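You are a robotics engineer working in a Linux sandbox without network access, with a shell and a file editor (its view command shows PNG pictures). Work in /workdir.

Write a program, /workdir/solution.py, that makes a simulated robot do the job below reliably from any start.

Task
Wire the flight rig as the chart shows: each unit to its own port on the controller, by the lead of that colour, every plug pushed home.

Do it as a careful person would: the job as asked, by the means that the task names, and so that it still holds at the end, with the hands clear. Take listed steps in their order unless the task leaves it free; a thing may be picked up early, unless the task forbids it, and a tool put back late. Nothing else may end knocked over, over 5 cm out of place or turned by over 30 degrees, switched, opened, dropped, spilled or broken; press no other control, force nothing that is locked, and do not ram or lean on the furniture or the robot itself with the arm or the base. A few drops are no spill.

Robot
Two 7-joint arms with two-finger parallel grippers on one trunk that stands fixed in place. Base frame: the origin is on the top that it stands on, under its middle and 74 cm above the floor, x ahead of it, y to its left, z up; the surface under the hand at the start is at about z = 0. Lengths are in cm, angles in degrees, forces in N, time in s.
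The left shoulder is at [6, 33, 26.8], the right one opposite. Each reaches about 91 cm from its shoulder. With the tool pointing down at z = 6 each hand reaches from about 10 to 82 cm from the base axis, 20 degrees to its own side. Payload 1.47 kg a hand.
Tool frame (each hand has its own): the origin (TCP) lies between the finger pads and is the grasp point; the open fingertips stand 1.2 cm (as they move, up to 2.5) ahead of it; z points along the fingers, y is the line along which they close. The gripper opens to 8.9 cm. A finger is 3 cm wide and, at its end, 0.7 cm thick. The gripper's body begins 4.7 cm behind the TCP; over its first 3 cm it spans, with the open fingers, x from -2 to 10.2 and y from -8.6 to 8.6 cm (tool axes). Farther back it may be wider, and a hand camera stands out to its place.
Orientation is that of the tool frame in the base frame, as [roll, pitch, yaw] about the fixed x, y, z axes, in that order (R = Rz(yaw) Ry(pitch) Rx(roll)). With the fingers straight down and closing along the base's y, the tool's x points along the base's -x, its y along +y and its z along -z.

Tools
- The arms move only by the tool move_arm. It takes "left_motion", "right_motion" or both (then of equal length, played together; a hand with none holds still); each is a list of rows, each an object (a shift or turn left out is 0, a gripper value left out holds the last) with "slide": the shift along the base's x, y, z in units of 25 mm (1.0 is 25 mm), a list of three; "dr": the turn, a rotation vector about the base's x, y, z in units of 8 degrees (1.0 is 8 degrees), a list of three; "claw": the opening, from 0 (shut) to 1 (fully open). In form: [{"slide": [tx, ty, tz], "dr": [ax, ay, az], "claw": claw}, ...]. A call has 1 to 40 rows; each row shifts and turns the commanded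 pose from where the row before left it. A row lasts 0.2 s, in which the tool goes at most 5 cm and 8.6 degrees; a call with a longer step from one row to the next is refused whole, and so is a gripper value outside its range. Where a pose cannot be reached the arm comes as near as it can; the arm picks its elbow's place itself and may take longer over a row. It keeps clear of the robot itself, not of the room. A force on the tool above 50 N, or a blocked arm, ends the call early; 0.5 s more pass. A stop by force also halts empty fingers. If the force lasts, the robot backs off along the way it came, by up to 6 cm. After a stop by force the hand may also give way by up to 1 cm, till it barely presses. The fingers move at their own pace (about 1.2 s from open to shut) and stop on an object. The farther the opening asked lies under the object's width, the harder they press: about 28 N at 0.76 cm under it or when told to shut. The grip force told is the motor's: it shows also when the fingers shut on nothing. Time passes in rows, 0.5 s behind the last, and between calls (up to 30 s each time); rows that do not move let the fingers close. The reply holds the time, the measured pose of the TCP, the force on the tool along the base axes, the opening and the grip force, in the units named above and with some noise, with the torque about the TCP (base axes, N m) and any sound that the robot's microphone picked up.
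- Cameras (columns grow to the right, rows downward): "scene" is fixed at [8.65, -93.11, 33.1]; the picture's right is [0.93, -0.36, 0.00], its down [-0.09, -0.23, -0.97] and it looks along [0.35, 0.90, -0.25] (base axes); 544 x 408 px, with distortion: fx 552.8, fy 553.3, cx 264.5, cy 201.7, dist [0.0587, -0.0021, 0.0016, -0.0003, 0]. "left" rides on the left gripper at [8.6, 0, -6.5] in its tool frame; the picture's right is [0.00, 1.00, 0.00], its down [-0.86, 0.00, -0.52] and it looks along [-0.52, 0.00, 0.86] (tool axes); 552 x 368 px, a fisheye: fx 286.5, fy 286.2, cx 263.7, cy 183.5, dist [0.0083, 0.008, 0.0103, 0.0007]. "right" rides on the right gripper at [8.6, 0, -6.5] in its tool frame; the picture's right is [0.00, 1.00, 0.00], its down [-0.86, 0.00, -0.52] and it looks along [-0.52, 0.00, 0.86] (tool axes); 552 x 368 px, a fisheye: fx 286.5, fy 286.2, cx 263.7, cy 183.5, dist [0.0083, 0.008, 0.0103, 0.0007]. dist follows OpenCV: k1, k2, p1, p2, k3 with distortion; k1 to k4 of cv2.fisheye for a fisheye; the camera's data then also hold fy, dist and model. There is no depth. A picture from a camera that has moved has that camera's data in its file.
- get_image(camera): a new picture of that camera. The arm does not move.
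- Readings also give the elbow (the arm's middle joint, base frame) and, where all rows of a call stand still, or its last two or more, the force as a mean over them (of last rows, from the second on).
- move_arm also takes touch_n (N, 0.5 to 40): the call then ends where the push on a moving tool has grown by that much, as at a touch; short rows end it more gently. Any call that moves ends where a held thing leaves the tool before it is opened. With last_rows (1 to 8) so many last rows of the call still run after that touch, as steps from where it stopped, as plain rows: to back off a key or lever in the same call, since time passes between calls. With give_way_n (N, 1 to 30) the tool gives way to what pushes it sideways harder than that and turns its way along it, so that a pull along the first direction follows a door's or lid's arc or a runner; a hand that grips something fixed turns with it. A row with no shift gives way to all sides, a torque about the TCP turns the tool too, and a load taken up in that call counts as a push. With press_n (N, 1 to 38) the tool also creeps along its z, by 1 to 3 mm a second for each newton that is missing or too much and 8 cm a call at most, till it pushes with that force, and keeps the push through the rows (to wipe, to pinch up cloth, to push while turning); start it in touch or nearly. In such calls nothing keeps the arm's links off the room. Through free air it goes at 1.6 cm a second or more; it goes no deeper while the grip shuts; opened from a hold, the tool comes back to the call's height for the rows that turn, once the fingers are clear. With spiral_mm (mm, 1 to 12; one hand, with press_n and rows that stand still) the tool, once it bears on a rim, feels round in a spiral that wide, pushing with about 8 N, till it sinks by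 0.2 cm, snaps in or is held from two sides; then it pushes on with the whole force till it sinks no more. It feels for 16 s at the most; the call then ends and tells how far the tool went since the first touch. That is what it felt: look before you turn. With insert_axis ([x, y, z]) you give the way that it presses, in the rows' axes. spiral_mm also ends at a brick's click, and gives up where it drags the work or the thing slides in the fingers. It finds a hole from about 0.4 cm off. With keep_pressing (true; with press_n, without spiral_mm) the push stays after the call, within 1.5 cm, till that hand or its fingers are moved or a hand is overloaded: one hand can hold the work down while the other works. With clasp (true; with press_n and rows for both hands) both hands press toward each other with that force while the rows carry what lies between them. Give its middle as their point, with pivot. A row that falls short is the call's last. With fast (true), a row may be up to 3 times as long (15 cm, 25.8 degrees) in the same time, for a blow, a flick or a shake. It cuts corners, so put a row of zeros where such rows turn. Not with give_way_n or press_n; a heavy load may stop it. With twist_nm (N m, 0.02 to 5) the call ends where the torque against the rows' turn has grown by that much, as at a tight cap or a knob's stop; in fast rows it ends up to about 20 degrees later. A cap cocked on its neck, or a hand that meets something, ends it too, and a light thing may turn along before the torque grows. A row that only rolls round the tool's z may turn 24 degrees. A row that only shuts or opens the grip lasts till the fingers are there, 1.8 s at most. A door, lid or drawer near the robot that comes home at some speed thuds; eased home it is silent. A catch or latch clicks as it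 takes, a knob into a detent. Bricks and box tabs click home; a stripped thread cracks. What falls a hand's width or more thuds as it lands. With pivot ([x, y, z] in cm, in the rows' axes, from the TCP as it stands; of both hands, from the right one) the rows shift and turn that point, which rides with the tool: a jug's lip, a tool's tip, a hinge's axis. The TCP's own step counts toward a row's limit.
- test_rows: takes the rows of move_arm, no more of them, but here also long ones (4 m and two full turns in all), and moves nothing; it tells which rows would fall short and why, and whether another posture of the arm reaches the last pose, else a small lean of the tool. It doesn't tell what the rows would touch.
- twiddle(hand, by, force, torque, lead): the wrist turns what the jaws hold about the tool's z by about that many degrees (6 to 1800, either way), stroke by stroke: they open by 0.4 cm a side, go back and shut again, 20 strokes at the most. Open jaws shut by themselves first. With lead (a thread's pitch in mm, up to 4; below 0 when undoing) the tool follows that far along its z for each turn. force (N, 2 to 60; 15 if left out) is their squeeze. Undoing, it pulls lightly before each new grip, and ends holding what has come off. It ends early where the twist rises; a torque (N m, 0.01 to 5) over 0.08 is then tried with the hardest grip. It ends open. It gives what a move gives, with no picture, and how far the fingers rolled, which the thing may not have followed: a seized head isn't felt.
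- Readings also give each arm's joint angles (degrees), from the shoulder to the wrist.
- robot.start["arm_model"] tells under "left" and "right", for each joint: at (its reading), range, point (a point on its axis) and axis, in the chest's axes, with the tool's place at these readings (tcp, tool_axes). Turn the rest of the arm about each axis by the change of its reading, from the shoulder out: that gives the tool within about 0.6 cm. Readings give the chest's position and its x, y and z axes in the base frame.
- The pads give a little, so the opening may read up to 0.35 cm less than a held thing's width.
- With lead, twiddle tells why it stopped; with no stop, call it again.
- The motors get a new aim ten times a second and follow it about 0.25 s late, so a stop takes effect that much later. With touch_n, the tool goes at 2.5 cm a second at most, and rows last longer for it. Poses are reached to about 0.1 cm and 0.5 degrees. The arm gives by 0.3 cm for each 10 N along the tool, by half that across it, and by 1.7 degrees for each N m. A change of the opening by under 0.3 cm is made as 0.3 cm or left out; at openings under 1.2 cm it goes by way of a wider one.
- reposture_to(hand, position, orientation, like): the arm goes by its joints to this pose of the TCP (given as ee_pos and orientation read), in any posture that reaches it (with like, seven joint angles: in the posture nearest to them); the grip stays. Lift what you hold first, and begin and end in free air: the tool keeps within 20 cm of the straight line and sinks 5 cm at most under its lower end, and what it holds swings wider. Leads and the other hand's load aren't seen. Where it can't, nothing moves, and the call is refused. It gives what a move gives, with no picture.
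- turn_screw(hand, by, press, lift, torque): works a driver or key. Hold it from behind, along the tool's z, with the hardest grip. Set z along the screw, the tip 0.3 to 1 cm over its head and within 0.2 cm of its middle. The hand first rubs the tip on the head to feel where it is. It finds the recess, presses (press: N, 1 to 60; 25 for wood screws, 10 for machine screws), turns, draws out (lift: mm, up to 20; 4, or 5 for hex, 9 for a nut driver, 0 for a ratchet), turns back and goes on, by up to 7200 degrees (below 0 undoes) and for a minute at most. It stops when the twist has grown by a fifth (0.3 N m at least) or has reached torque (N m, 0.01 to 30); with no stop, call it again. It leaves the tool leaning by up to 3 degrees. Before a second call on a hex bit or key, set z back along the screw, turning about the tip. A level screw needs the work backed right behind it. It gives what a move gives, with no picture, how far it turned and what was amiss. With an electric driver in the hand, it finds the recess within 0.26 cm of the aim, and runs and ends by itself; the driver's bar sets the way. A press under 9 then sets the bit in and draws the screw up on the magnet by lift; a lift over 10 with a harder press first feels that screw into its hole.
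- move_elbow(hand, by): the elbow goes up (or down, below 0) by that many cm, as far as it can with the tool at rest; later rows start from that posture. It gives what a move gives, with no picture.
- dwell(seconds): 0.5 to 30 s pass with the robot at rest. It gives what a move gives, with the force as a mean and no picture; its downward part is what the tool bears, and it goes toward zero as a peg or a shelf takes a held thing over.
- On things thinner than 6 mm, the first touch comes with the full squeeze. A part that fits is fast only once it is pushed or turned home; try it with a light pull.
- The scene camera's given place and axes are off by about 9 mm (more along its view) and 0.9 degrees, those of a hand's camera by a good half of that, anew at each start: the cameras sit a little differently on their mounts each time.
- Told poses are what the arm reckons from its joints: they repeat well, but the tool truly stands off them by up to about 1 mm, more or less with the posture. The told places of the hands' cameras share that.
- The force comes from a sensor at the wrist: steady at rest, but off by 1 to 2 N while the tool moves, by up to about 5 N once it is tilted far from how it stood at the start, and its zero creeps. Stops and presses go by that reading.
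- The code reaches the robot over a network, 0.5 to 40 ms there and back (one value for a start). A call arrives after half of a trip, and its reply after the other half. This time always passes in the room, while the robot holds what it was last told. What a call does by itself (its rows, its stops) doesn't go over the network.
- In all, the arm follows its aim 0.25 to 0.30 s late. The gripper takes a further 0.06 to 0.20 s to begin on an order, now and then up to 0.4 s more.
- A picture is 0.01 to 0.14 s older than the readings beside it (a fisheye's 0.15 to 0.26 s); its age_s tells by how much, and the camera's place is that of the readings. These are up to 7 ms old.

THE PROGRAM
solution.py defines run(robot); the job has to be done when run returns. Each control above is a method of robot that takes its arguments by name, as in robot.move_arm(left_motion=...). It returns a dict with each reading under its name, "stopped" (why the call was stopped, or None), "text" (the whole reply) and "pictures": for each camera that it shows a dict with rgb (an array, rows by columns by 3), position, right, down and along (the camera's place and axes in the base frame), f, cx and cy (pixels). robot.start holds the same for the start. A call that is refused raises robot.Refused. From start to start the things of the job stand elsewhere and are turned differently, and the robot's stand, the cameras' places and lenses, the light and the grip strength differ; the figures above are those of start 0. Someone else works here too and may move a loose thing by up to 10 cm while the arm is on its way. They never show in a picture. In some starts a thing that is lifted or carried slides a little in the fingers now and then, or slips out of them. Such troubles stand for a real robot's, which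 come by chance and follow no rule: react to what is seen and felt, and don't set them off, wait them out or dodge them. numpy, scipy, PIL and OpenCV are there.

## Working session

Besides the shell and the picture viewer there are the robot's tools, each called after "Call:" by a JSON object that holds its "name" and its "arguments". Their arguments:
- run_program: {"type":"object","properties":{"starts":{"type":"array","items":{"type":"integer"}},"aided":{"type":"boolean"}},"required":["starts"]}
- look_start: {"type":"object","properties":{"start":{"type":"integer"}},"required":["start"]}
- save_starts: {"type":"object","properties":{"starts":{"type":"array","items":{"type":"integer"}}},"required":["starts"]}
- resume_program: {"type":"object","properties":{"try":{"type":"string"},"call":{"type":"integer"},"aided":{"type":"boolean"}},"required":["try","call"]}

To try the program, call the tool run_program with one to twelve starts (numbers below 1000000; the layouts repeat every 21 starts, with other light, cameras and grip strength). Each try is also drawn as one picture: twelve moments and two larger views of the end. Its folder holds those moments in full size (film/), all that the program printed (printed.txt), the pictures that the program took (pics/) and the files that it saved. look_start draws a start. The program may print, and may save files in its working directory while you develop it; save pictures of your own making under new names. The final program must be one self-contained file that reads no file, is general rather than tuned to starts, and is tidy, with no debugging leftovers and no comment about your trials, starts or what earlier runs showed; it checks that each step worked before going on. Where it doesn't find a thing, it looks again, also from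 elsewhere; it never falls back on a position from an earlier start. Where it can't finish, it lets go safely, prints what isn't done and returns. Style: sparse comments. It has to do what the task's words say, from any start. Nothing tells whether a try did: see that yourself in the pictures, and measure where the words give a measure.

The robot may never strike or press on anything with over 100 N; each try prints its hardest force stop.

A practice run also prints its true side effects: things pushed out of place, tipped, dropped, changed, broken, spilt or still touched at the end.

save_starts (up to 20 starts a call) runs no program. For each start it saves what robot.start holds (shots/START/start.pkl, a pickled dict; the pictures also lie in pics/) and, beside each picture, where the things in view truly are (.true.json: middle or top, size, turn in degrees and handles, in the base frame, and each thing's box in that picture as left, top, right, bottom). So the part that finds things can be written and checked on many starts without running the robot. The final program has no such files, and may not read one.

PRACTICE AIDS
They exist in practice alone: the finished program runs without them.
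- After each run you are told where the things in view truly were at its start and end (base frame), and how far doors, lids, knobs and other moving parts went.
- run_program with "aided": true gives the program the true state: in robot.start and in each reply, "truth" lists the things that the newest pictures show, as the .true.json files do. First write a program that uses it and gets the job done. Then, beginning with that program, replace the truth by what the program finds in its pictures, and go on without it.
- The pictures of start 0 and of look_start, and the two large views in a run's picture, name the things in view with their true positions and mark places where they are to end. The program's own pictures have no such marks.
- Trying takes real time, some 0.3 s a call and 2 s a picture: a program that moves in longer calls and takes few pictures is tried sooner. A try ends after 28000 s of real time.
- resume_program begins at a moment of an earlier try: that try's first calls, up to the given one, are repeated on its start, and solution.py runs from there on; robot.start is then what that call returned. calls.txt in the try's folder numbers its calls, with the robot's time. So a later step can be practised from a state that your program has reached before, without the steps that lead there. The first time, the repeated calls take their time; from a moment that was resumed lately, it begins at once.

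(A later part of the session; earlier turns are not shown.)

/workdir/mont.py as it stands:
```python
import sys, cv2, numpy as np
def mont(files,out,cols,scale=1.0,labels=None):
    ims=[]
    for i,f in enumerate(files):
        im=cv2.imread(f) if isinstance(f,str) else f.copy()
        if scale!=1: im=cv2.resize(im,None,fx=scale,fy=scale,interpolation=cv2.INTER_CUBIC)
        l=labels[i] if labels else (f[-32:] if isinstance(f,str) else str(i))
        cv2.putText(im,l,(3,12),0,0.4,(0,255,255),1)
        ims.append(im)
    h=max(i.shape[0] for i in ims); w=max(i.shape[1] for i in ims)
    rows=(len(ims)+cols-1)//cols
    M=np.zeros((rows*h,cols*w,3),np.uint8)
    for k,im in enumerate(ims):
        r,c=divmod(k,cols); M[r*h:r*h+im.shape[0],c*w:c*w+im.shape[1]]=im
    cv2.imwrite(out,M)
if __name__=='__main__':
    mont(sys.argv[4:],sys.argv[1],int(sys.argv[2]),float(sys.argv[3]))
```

View /workdir/v/a.png

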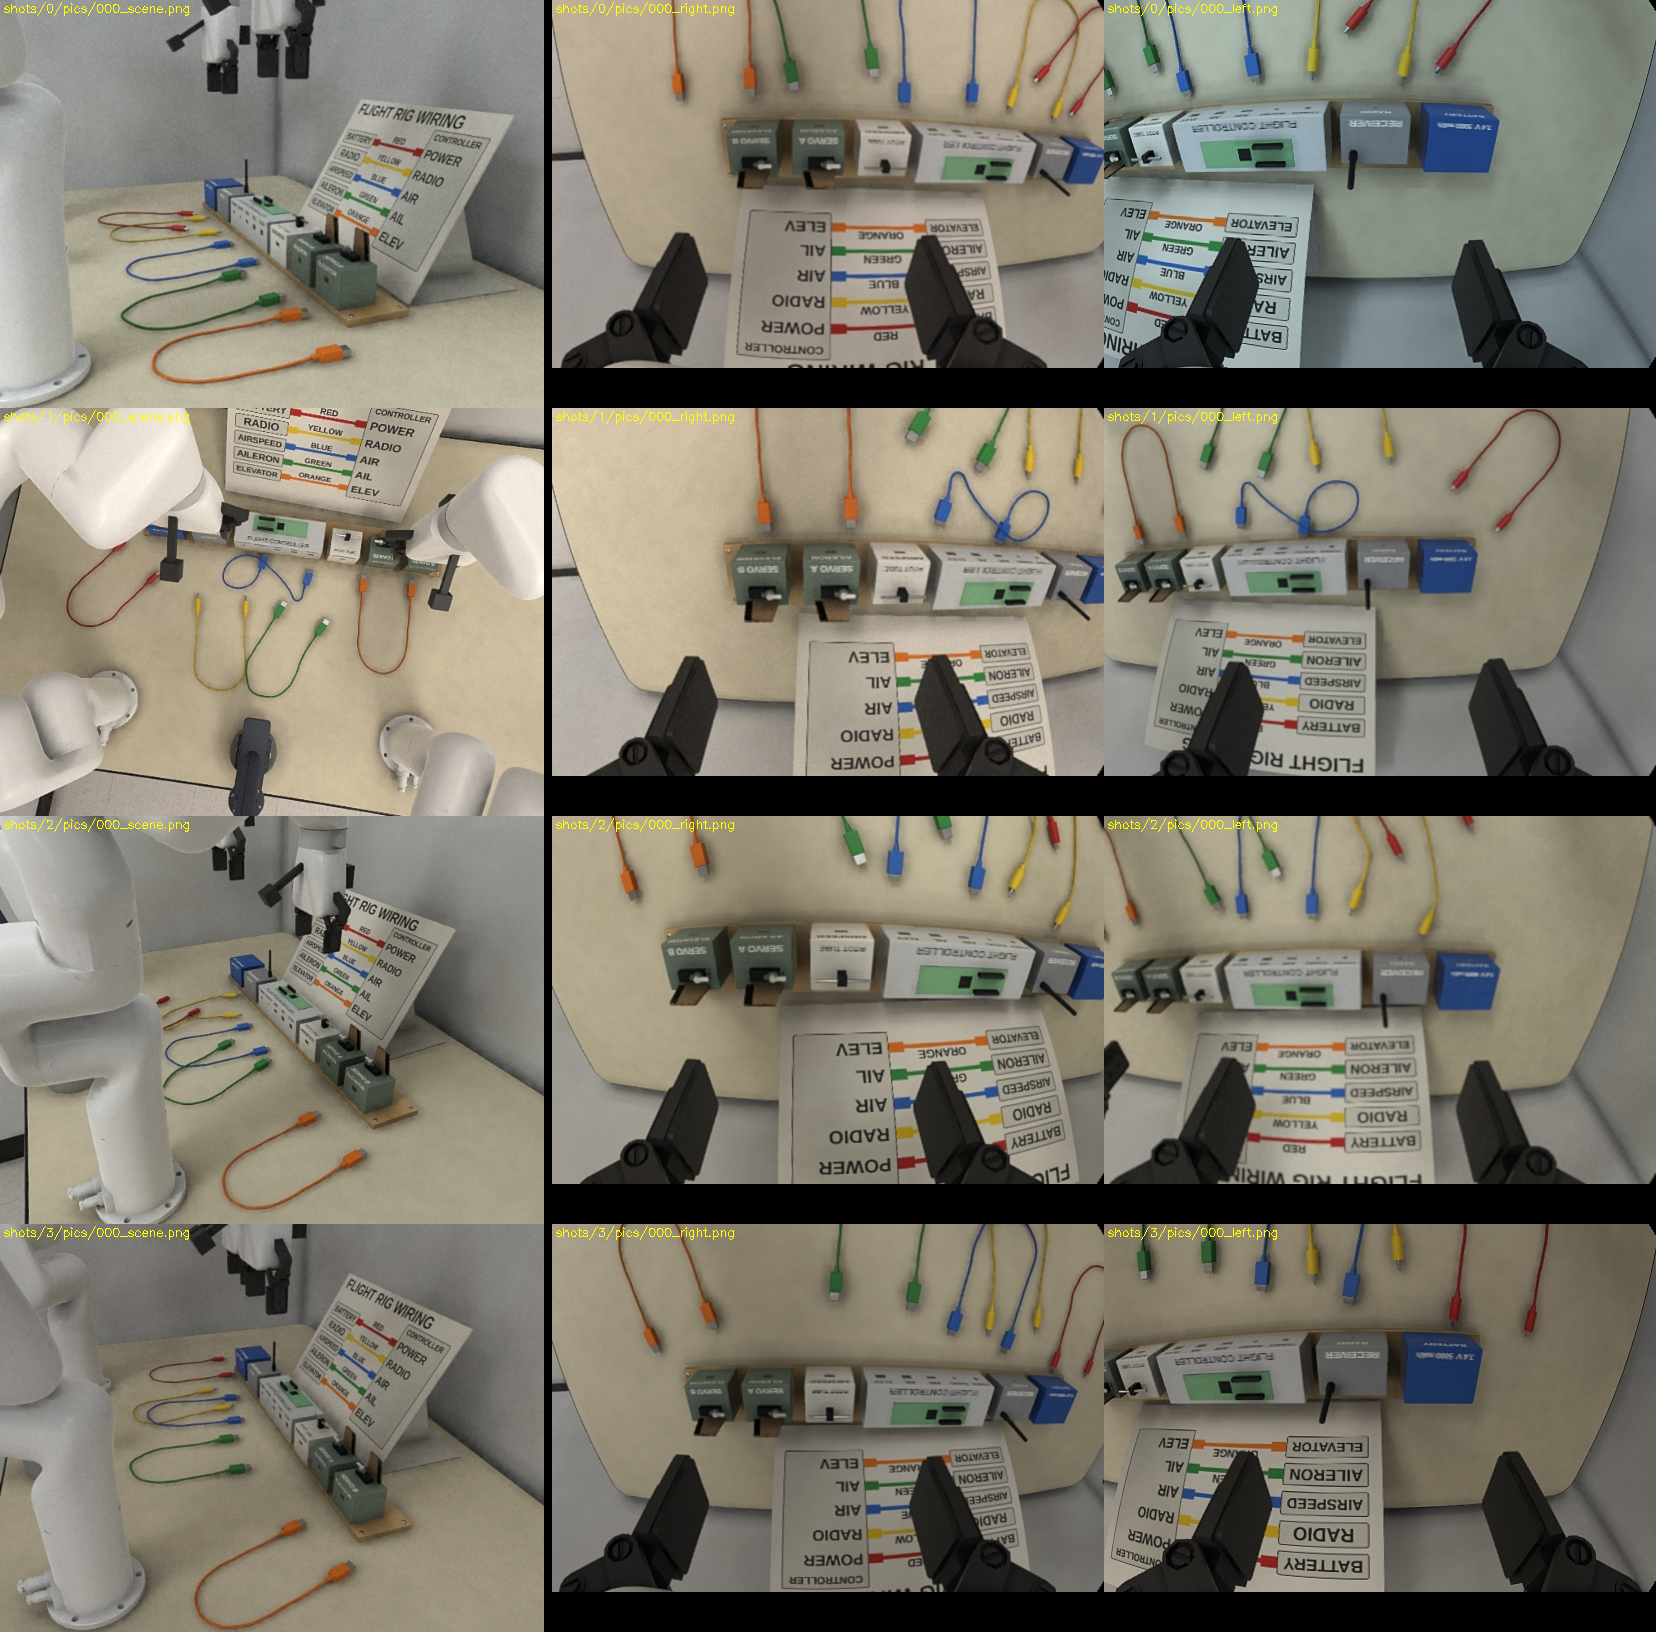

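View /workdir/v/b.png

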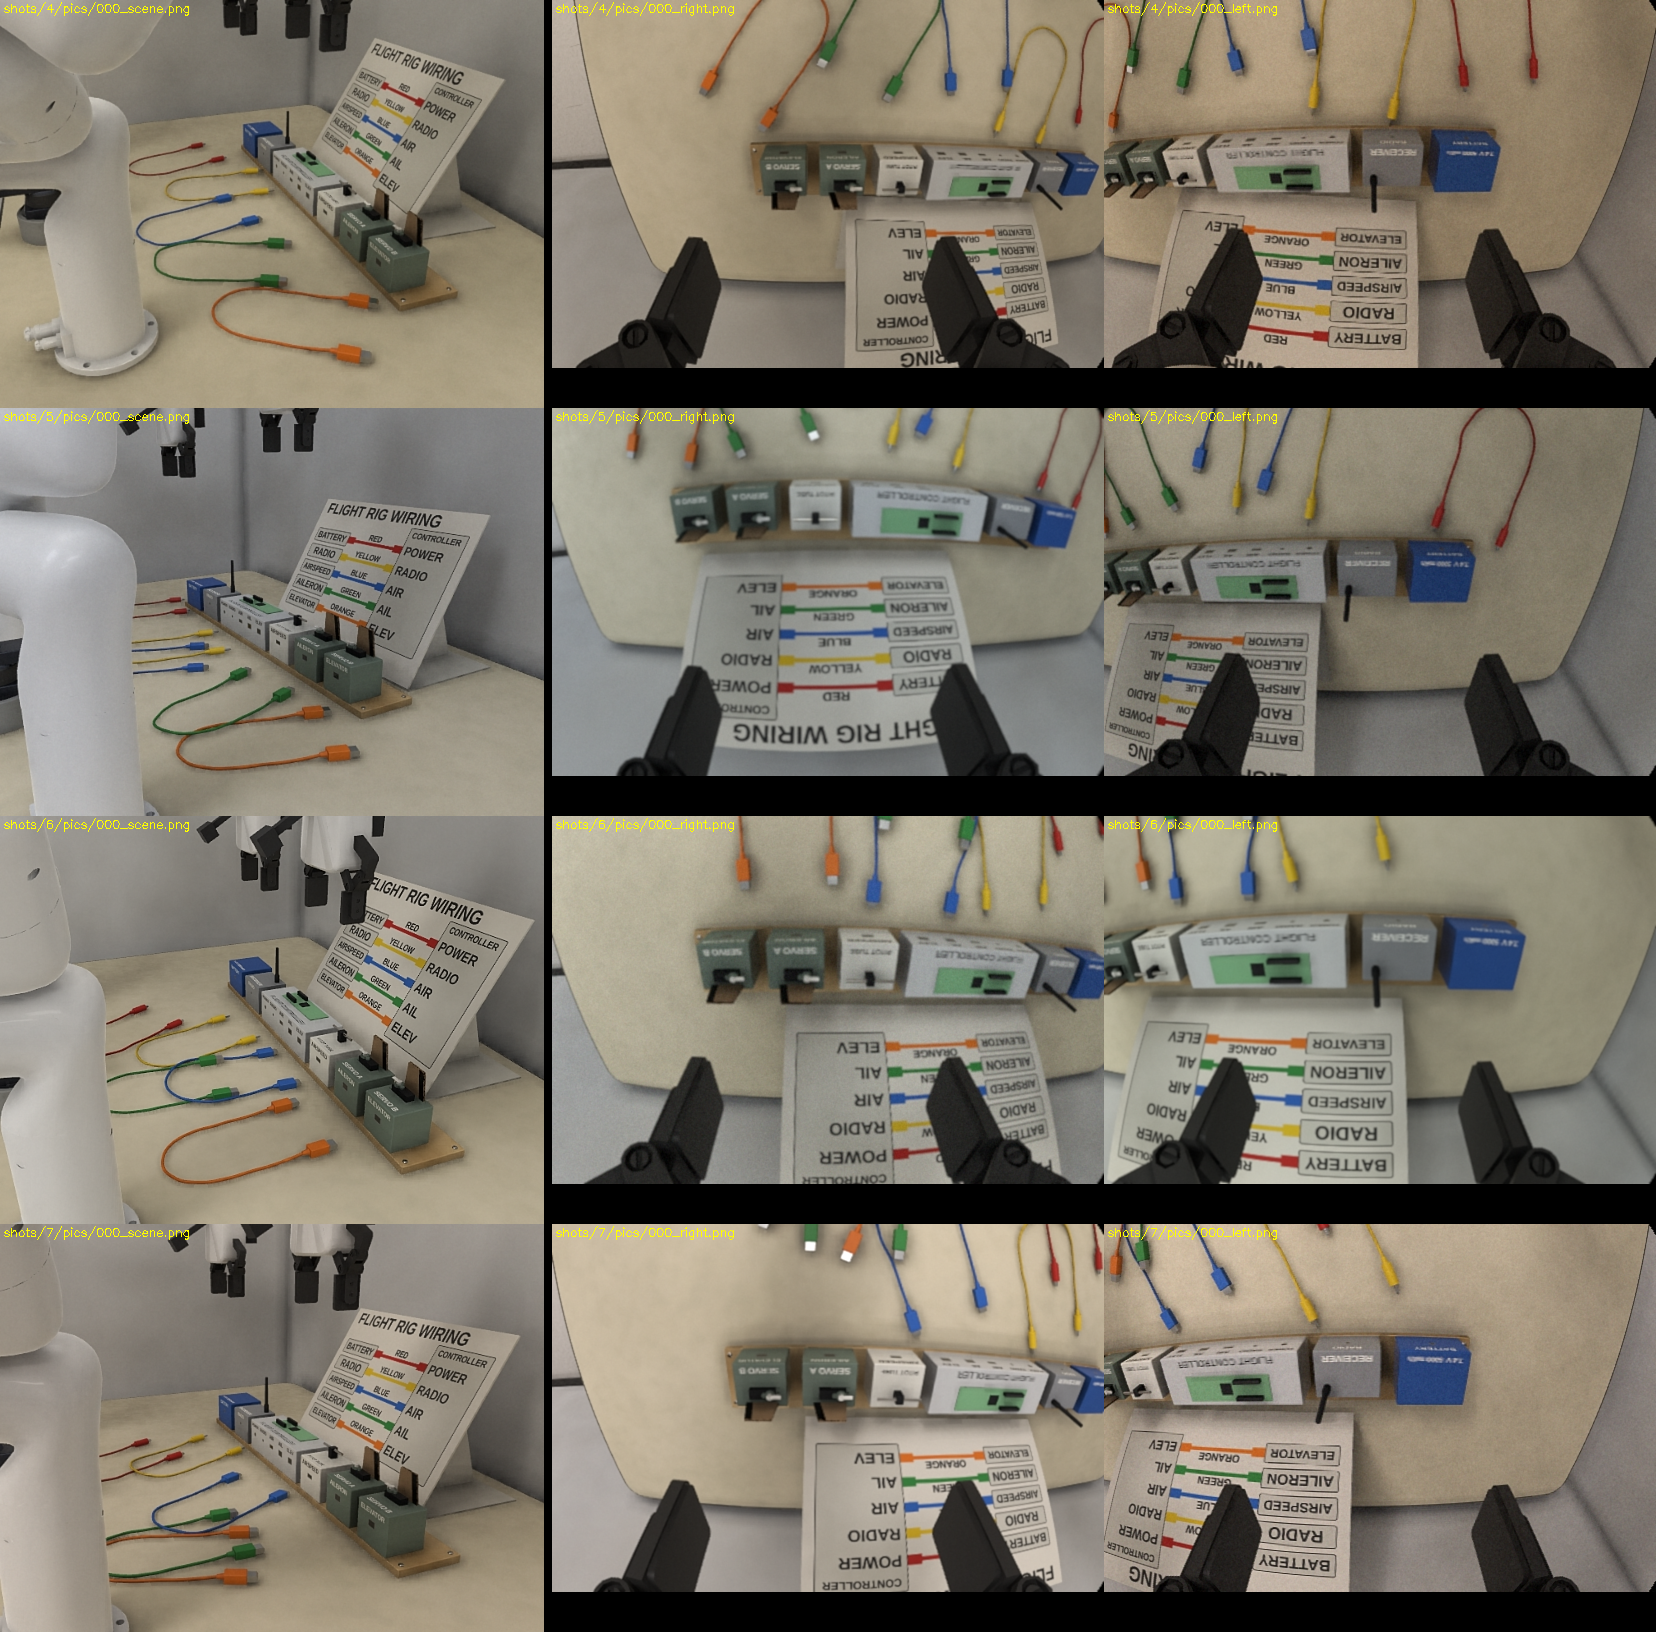

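```bash
cd /workdir; python3 mont.py v/a.png 4 0.9 $(for i in 8 9 10 11 12 13 14 15 16 17 18 19 20 21 22 23; do echo shots/$i/pics/000_scene.png; done)
cat > tr.py <<'E'
import json,glob,sys
def truth(s):
    T={}
    for f in glob.glob(f'shots/{s}/pics/*.true.json'):
        for t in json.load(open(f))['things']:
            T[(t['name'],tuple(t.get('centre',[])))]=t
    return list(T.values())
if __name__=='__main__':
  for s in range(0,23):
    T=truth(s)
    print(s, ' | '.join(f"{t['name'][:1]} {t['centre'][0]:.0f},{t['centre'][1]:.0f},{t['centre'][2]} y{t['yaw']+90:.0f}"+(f" t{t['tilt']}" if t['tilt']!=90 else '')+(f" {t['size']}" if t['size'][0]<t['size'][1] else '') for t in sorted(T,key=lambda t:t['name']) if 'plug' in t['name']), [ (t['name'],t['centre'],t['yaw']) for t in T if 'plug' not in t['name'] and 'lead' not in t['name']])
E
python3 tr.py
```

```text
0 b 40,-10,0.6 y5 | b 39,1,0.6 y5 | g 38,-26,0.7 y11 | g 36,-15,0.7 y11 | o 38,-42,0.7 y-1 | o 38,-31,0.7 y-1 | r 38,25,0.7 y-33 | r 34,14,0.6 y-38 | y 40,20,0.7 y-9 | y 39,9,0.7 y-7 [('wiring chart', [65.6, -13.4, 13.3], -92.0)]
1 b 39,-7,0.6 y-12 | b 42,4,0.6 y-12 | g 28,-11,0.7 y-28 | g 31,-1,0.7 y-25 | o 40,-30,0.7 y2 | o 40,-19,0.7 y2 | r 41,37,0.7 y-37 | r 34,29,0.7 y-37 | y 30,17,0.7 y8 | y 31,7,0.7 y7 [('wiring chart', [66.2, -5.9, 13.3], -93.0)]
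2 b 36,-7,0.6 y-1 | b 37,4,0.6 y-4 | g 35,-12,0.7 y22 | g 30,-2,0.7 y22 | o 37,-41,0.7 y10 | o 35,-30,0.7 y10 | r 24,25,0.7 y28 | r 29,16,0.7 y28 | y 40,20,0.7 y-20 | y 36,10,0.7 y-20 [('wiring chart', [64.9, 0.3, 13.3], -88.0)]
3 b 36,5,0.6 y-10 | b 38,16,0.6 y-10 | g 32,-13,0.7 y-5 | g 33,-2,0.7 y-5 | o 38,-41,0.7 y16 | o 36,-31,0.7 y16 | r 42,40,0.7 y-4 | r 41,29,0.7 y-4 | y 34,22,0.7 y6 | y 36,12,0.7 y2 [('wiring chart', [64.3, -1.0, 13.3], -89.0)]
4 b 33,-10,0.6 y9 | b 32,1,0.6 y8 | g 30,-29,0.7 y-27 | g 35,-19,0.7 y-27 | o 33,-47,0.7 y-36 | o 40,-38,0.7 y-36 | r 34,32,0.7 y12 | r 36,21,0.7 y12 | y 42,12,0.7 y-9 | y 40,1,0.7 y-10 [('wiring chart', [65.1, -5.5, 13.3], -94.0)]
5 b 31,2,0.6 y-24 | b 35,12,0.6 y-23 | g 38,-15,0.7 y22 | g 36,-4,0.7 y22 | o 35,-33,0.7 y-19 | o 39,-22,0.7 y-19 | r 43,47,0.7 y-14 | r 41,36,0.7 y-14 | y 40,18,0.7 y-12 | y 37,8,0.7 y-12 [('wiring chart', [65.3, -1.9, 13.3], -89.0)]
6 b 39,-12,0.6 y-3 | b 40,-1,0.6 y-3 | g 29,-11,0.7 y-5 | g 30,-0,0.7 y-5 | o 36,-29,0.7 y2 | o 36,-18,0.7 y2 | r 23,26,0.7 y27 | r 28,16,0.7 y27 | y 36,15,0.7 y12 | y 39,4,0.7 y12 [('wiring chart', [65.7, -3.0, 13.3], -90.0)]
7 b 40,-10,0.6 y24 | b 36,-0,0.6 y24 | g 29,-24,0.7 y-3 | g 29,-13,0.7 y-2 | o 26,-29,0.7 y-24 | o 30,-19,0.7 y-21 | r 25,23,0.7 y22 | r 29,13,0.7 y22 | y 36,22,0.7 y24 | y 41,11,0.7 y24 [('wiring chart', [65.4, -4.4, 13.3], -91.0)]
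8 b 40,-5,0.6 y2 | b 40,6,0.6 y2 | g 32,-23,0.7 y2 | g 32,-12,0.7 y2 | o 37,-35,0.7 y-16 | o 40,-24,0.7 y-16 | r 39,26,0.7 y10 | r 41,16,0.7 y10 | y 30,17,0.7 y-16 | y 27,7,0.7 y-16 [('wiring chart', [66.2, 4.1, 13.3], -94.0)]
9 b 35,-5,0.6 y23 | b 30,5,0.6 y25 | g 32,-22,0.7 y-1 | g 31,-11,0.7 y-5 t88 | o 37,-44,0.7 y-26 | o 42,-34,0.7 y-26 | r 36,37,0.7 y8 | r 38,26,0.7 y8 | y 30,10,0.7 y-21 | y 26,-0,0.7 y-22 t88 [('wiring chart', [66.7, -12.3, 13.3], -91.0)]
10 b 40,-6,0.6 y20 | b 36,4,0.6 y20 | g 28,-20,0.7 y-2 | g 29,-9,0.7 y-2 | o 40,-41,0.7 y12 | o 38,-30,0.7 y12 | r 37,40,0.7 y23 | r 41,29,0.7 y20 | y 38,23,0.7 y-10 t89 | y 37,12,0.7 y-9 [('wiring chart', [64.5, 1.9, 13.3], -89.0)]
11 b 40,-11,0.6 y31 | b 35,-2,0.6 y31 | g 31,-15,0.7 y21 t89 | g 27,-5,0.7 y23 | o 32,-42,0.7 y-18 | o 36,-32,0.7 y-18 | r 47,36,0.7 y-28 | r 42,27,0.7 y-28 | y 33,19,0.7 y-27 | y 28,10,0.7 y-27 [('wiring chart', [65.3, 1.7, 13.3], -86.0)]
12 b 41,-0,0.6 y7 | b 40,11,0.6 y7 | g 37,-6,0.7 y17 | g 34,4,0.7 y18 | o 23,-23,0.7 y-27 | o 28,-13,0.7 y-21 t89 | r 40,43,0.7 y9 | r 42,32,0.7 y9 | y 28,17,0.7 y-12 | y 26,6,0.7 y-13 [('wiring chart', [65.3, 0.6, 13.3], -96.0)]
13 b 31,-17,0.6 y-35 | b 38,-8,0.6 y-35 | g 39,-34,0.7 y26 | g 34,-24,0.7 y27 | o 39,-52,0.7 y-13 | o 41,-42,0.7 y-12 | r 26,28,0.7 y24 | r 31,18,0.7 y24 | y 27,8,0.7 y25 | y 32,-2,0.7 y25 t87 [('wiring chart', [63.8, -17.8, 13.3], -92.0)]
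14 b 41,-9,0.6 y8 | b 39,2,0.6 y8 | g 32,-22,0.7 y15 | g 30,-11,0.7 y13 | o 38,-32,0.7 y-5 | o 39,-20,0.7 y-3 | r 31,24,0.7 y13 | r 33,14,0.7 y8 | y 30,9,0.7 y-18 t89 | y 28,-1,0.7 y-17 [('wiring chart', [64.3, -2.0, 13.3], -89.0)]
15 b 40,5,0.6 y33 | b 34,14,0.6 y33 | g 33,-23,0.7 y16 | g 30,-13,0.7 y16 | o 41,-29,0.7 y9 | o 40,-18,0.7 y9 | r 44,40,0.7 y-27 | r 39,30,0.7 y-27 | y 23,8,0.7 y37 | y 30,-1,0.7 y37 t88 [('wiring chart', [64.5, 6.1, 13.3], -94.0)]
16 b 41,2,0.6 y5 | b 40,13,0.6 y5 | g 30,-15,0.7 y5 | g 29,-4,0.7 y5 | o 34,-33,0.7 y-26 | o 39,-23,0.7 y-26 | r 39,39,0.7 y-3 | r 39,28,0.7 y-3 | y 30,11,0.7 y-6 t88 | y 29,-0,0.7 y-7 [('wiring chart', [65.3, -2.4, 13.3], -96.0)]
17 b 40,-18,0.6 y21 | b 36,-8,0.6 y22 | g 41,-23,0.7 y11 | g 38,-13,0.7 y13 | o 39,-42,0.7 y5 | o 38,-32,0.7 y5 | r 24,17,0.7 y42 t88 | r 31,8,0.7 y36 | y 36,14,0.6 y-4 | y 36,1,0.6 y-15 [('wiring chart', [66.4, -19.3, 13.3], -92.0)]
18 b 37,4,0.6 y18 | b 33,15,0.6 y18 | g 32,-26,0.7 y-28 | g 37,-16,0.7 y-28 | o 42,-47,0.7 y9 | o 40,-36,0.7 y8 | r 38,38,0.7 y15 | r 41,27,0.7 y15 | y 28,8,0.6 y23 | y 32,-3,0.7 y23 [('wiring chart', [64.5, -1.8, 13.3], -92.0)]
19 b 41,-7,0.6 y-2 | b 40,4,0.6 y6 | g 36,-22,0.7 y-24 | g 39,-13,0.7 y-21 | o 37,-44,0.7 y-11 | o 39,-33,0.7 y-11 | r 36,27,0.7 y-34 | r 30,18,0.7 y-36 | y 38,20,0.7 y-15 | y 35,9,0.7 y-14 [('wiring chart', [64.4, 0.4, 13.3], -93.0)]
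20 b 38,2,0.6 y10 | b 36,13,0.6 y10 | g 28,-23,0.7 y-2 | g 28,-12,0.7 y-2 | o 34,-45,0.7 y-17 | o 38,-35,0.7 y-17 | r 46,38,0.7 y-37 | r 39,30,0.7 y-37 | y 34,19,0.7 y13 | y 36,9,0.7 y10 [('wiring chart', [64.5, -7.5, 13.3], -93.0)]
21 b 40,-10,0.6 y5 | b 39,1,0.6 y5 | g 38,-26,0.7 y11 | g 36,-15,0.7 y11 | o 38,-42,0.7 y-1 | o 38,-31,0.7 y-1 | r 38,25,0.7 y-33 | r 34,14,0.6 y-38 | y 40,20,0.7 y-9 | y 39,9,0.7 y-7 [('wiring chart', [65.6, -13.4, 13.3], -92.0)]
22 b 39,-7,0.6 y-12 | b 42,4,0.6 y-12 | g 28,-11,0.7 y-28 | g 31,-1,0.7 y-25 | o 40,-30,0.7 y2 | o 40,-19,0.7 y2 | r 41,37,0.7 y-37 | r 34,29,0.7 y-37 | y 30,17,0.7 y8 | y 31,7,0.7 y7 [('wiring chart', [66.3, -5.9, 13.3], -93.0)]
```

View /workdir/v/a.png

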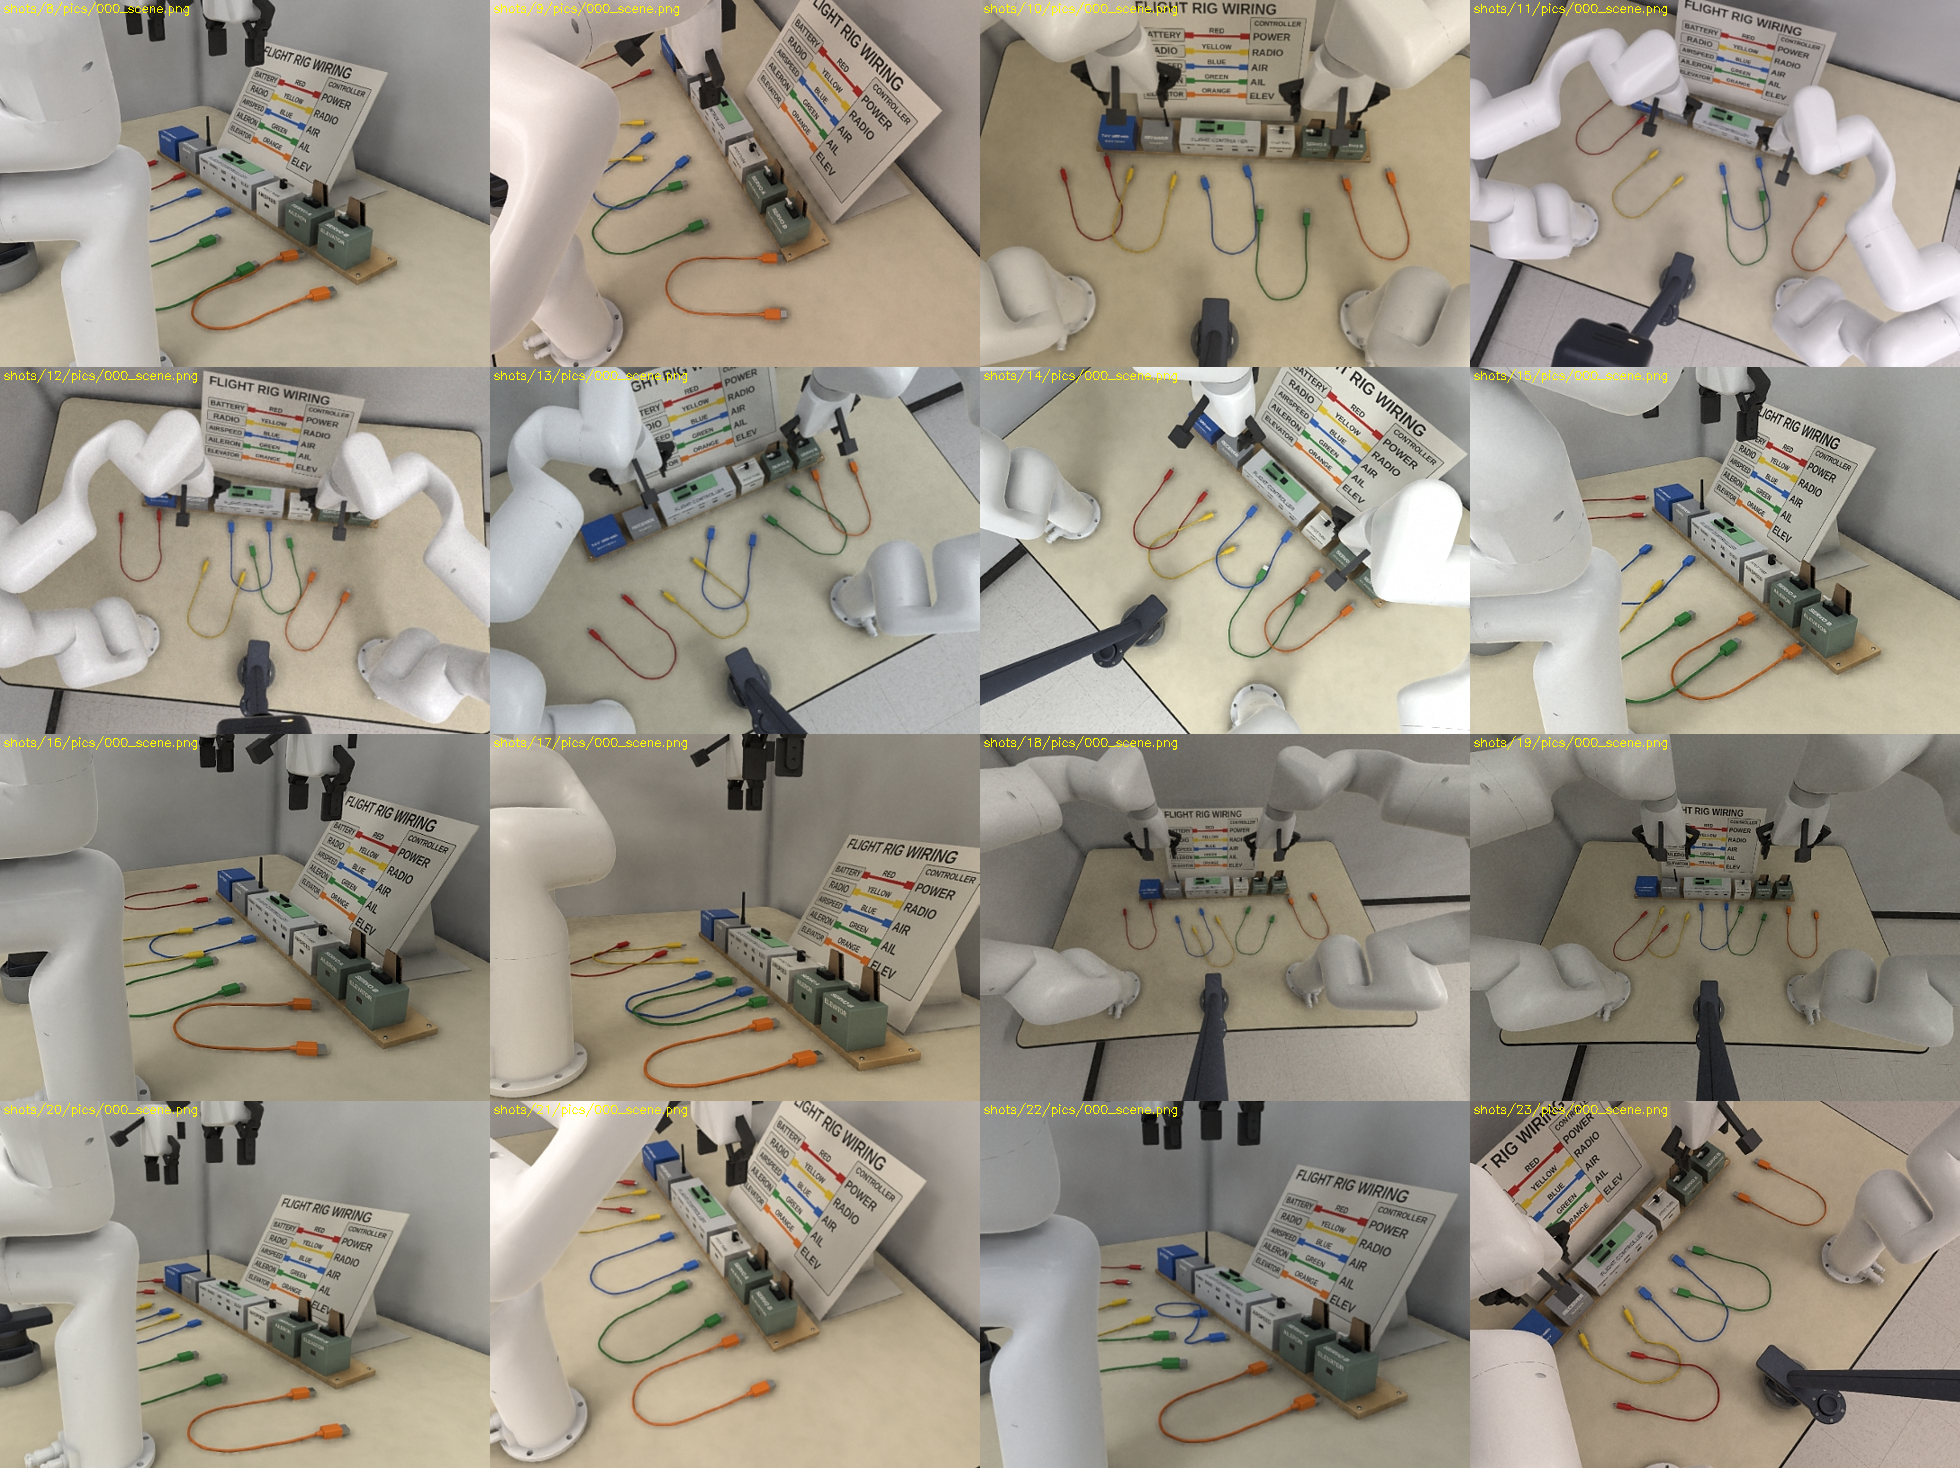

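```bash
cd /workdir; cat > explib.py <<'E'
import numpy as np, pickle, time
from scipy.spatial.transform import Rotation as Rot
DOWN=np.diag([-1.,1.,-1.])
def ori(yaw=0,tilt=0,roll=0):
    return Rot.from_euler('ZYX',[yaw,-tilt,roll],degrees=True).as_matrix()@DOWN
class Bot:
    def __init__(s,robot):
        s.r=robot; s.last=robot.start; s.log=[]
    def pose(s,h):
        return np.array(s.last[h+'_ee_pos'],float), Rot.from_euler('xyz',s.last[h+'_orientation'],degrees=True).as_matrix()
    def call(s,name,**k):
        s.last=getattr(s.r,name)(**k); return s.last
    def go(s,h,p=None,R=None,claw=None,step=3.0,turn=7.,hold=1,**k):
        p0,R0=s.pose(h)
        d=np.zeros(3) if p is None else np.array(p,float)-p0
        w=np.zeros(3) if R is None else Rot.from_matrix(R@R0.T).as_rotvec(degrees=True)
        n=int(max(1,np.ceil(np.linalg.norm(d)/step),np.ceil(np.linalg.norm(w)/turn)))
        row={'slide':list(d/n/2.5),'dr':list(w/n/8)}
        if claw is not None: row['claw']=claw
        rows=[row]*n+[{'slide':[0,0,0]}]*hold
        r=s.call('move_arm',**{h+'_motion':rows},**k)
        if r['stopped']: print('stopped',r['stopped'])
        return r
    def look(s,h,tag=''):
        r=s.r.get_image(camera=h)
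        pic=dict(r['pictures'][h])
        s.log.append({'tag':tag,'hand':h,'pic':pic,'pos':r.get(h+'_ee_pos',s.last.get(h+'_ee_pos')),'ori':r.get(h+'_orientation',s.last.get(h+'_orientation')),'width':s.last.get(h+'_width'),'truth':r.get('truth')})
        return r
    def save(s,name='log.pkl'):
        pickle.dump(s.log,open(name,'wb'))
E
cat > e1.py <<'E'
def run(robot):
    b=Bot(robot)
    r=b.go('right',[30,-40,25],ori()); print(r['text']); print(list(r.keys()), list(r['pictures'].keys()))
    r=b.go('left',[36,15,22],ori()); 
    r=b.look('left','top'); print(r['text']); print(list(r.keys()))
    for y in (20,10,0):
        r=b.go('left',[42,y,11],ori(0,40)); print(r['left_ee_pos'],r['left_orientation'],r['left_contact_force'],r['clock'])
        b.look('left','front')
    for p in ([39,1.1,7],[39,9,7],[38.4,25.2,7]):
        r=b.go('left',p,ori(0,0)); print(r['left_ee_pos'],r['left_orientation'],r['left_contact_force'],r['clock'])
        b.look('left','plug')
    b.go('left',[36,35,22],ori())
    for y in (-25,-15,-5):
        r=b.go('right',[42,y,11],ori(0,40)); print(r['right_ee_pos'],r['right_orientation'],r['right_contact_force'],r['clock'])
        b.look('right','front')
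    for p in ([37.6,-25.7,7],[38.3,-31.4,7]):
        r=b.go('right',p,ori(0,0))
        b.look('right','plug')
    for c in (0.5,0.25,0.0):
        r=b.go('right',claw=c,hold=6); print(r['right_width'],r['right_grip_force'])
        b.look('right','claw')
    b.save()
E
cat explib.py e1.py > solution.py
```

```text
(no output)
```

Call:
{"name": "run_program", "arguments": {"starts": [0], "aided": true}}

```text
start 0: the program ran to its end; ended at 34 s after 32 calls; force stops 0; side effects: none; picture: runs/004_start0/film.png
truly, at the start (base frame, cm): red rig lead middle [26.2, 26.0, 0.3]; red plug middle [38.4, 25.2, 0.7], turned -123.0 degrees; red plug middle [33.9, 14.3, 0.6], turned -128.0 degrees; yellow rig lead middle [27.5, 15.7, 0.2]; yellow plug middle [39.7, 20.1, 0.7], turned -99.0 degrees; yellow plug middle [39.0, 9.0, 0.7], turned -97.0 degrees; blue rig lead middle [27.8, -5.5, 0.2]; blue plug middle [39.9, -9.9, 0.6], turned -85.0 degrees; blue plug middle [38.9, 1.1, 0.6], turned -85.0 degrees; green rig lead middle [24.9, -22.5, 0.2]; green plug middle [37.6, -25.7, 0.7], turned -79.0 degrees; green plug middle [35.5, -14.9, 0.7], turned -79.0 degrees; orange rig lead middle [26.4, -36.8, 0.2]; orange plug middle [38.2, -42.4, 0.7], turned -91.0 degrees; orange plug middle [38.3, -31.4, 0.7], turned -91.0 degrees; wiring chart middle [65.6, -13.4, 13.3], turned -92.0 degrees
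truly, at the end (base frame, cm): red rig lead middle [26.2, 26.0, 0.3]; red plug middle [38.4, 25.2, 0.7], turned -123.0 degrees; red plug middle [33.9, 14.3, 0.6], turned -128.0 degrees; yellow rig lead middle [27.5, 15.7, 0.2]; yellow plug middle [39.7, 20.1, 0.7], turned -99.0 degrees; yellow plug middle [39.0, 9.0, 0.7], turned -97.0 degrees; blue rig lead middle [27.8, -5.5, 0.2]; blue plug middle [39.9, -9.9, 0.6], turned -85.0 degrees; blue plug middle [38.9, 1.1, 0.6], turned -85.0 degrees; green rig lead middle [24.9, -22.5, 0.2]; green plug middle [37.6, -25.7, 0.7], turned -79.0 degrees; green plug middle [35.5, -14.9, 0.7], turned -79.0 degrees; orange rig lead middle [26.4, -36.8, 0.2]; orange plug middle [38.2, -42.4, 0.7], turned -91.0 degrees; orange plug middle [38.3, -31.4, 0.7], turned -91.0 degrees; wiring chart middle [65.6, -13.4, 13.3], turned -92.0 degrees
clock: 2.4
left_ee_pos: [43.82, 14.93, 29.11]
left_orientation: [-180.0, 0.0, -180.0]
left_contact_force: [-0.1, 0.0, 0.1]
left_moment: [0.01, -0.02, 0.0]
left_width: 8.88
left_grip_force: 0.0
left_joint angles: [40.1, -11.9, -13.2, 118.8, -2.8, 72.8, -152.1]
left_elbow: [5.99, 34.59, 56.51]
right_ee_pos: [29.99, -40.02, 25.0]
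right_orientation: [180.0, 0.1, 179.9]
right_contact_force: [-0.2, -0.3, 0.1]
right_moment: [0.04, -0.03, 0.0]
right_width: 8.88
right_grip_force: 0.0
right_joint angles: [50.5, -71.4, -41.9, 147.2, -39.6, 96.5, -150.7]
right_elbow: [-8.2, -55.68, 39.8]
right joints allow a turn about the tool's z of: [360.0, -60.0]
chest position: [-0.02, -0.0, 26.79]
chest axes: [[1.0, -0.0001, 0.0], [0.0001, 1.0, 0.0], [0.0, 0.0, 1.0]]
['stopped', 'text', 'clock', 'left_ee_pos', 'left_orientation', 'left_contact_force', 'left_moment', 'left_width', 'left_grip_force', 'left_joint angles', 'left_elbow', 'right_ee_pos', 'right_orientation', 'right_contact_force', 'right_moment', 'right_width', 'right_grip_force', 'right_joint angles', 'right_elbow', "right joints allow a turn about the tool's z of", 'chest position', 'chest axes', 'truth', 'pictures'] []
taken
['stopped', 'text', 'taken', 'truth', 'pictures']
[42.1, 20.03, 11.0] [180.0, 39.9, -180.0] [0.8, -0.6, 1.9] 6.5
[41.9, 9.92, 11.02] [179.9, 39.9, -180.0] [0.8, -0.5, 1.6] 8.1
[42.09, 0.02, 11.0] [-179.9, 40.3, 179.8] [0.9, -0.5, 1.7] 9.8
[38.97, 1.09, 7.03] [-179.8, -0.1, -179.9] [0.1, -0.1, 0.1] 11.8
[39.0, 9.04, 6.94] [179.7, -0.1, -179.9] [0.0, -0.3, 0.2] 13.1
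[38.36, 25.18, 7.02] [180.0, 0.0, 179.9] [0.2, -0.1, 0.2] 15.1
[41.98, -24.93, 11.03] [-179.9, 40.2, -179.8] [0.1, 0.6, -0.6] 19.6
[42.09, -14.99, 10.97] [179.9, 39.8, 179.9] [0.1, 0.7, -0.3] 21.2
[41.98, -5.05, 11.05] [179.9, 39.8, 179.9] [-0.2, 0.4, -0.3] 22.7
4.46 0.0
2.24 0.2
0.0 20.7
```

```bash
cd /workdir; ls -R runs/004_start0 | head -80; cat runs/004_start0/calls.txt | cut -c1-200 | head -10; python3 mont.py v/a.png 2 1.7 $(ls runs/004_start0/pics/*.png | grep -v 000_ | sed -n '2,4p;8,10p')
```

```text
runs/004_start0:
calls.txt
film
film.png
log.pkl
pics
printed.txt
solution.py

runs/004_start0/film:
00_0s.png
01_6s.png
02_6s.png
03_12s.png
04_12s.png
05_17s.png
06_17s.png
07_23s.png
08_23s.png
09_29s.png
10_29s.png
11_34s.png

runs/004_start0/pics:
000_left.json
000_left.png
000_right.json
000_right.png
000_scene.json
000_scene.png
003_left.json
003_left.png
006_left.json
006_left.png
008_left.json
008_left.png
010_left.json
010_left.png
013_left.json
013_left.png
015_left.json
015_left.png
017_left.json
017_left.png
021_right.json
021_right.png
023_right.json
023_right.png
026_right.json
026_right.png
028_right.json
028_right.png
030_right.json
030_right.png
033_right.json
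033_right.png
035_right.json
035_right.png
037_right.json
037_right.png
1 2.4 s move_arm
2 3.9 s move_arm
3 3.9 s get_image
4 6.5 s move_arm
5 6.5 s get_image
6 8.1 s move_arm
7 8.1 s get_image
8 9.8 s move_arm
9 9.8 s get_image
10 11.8 s move_arm
```

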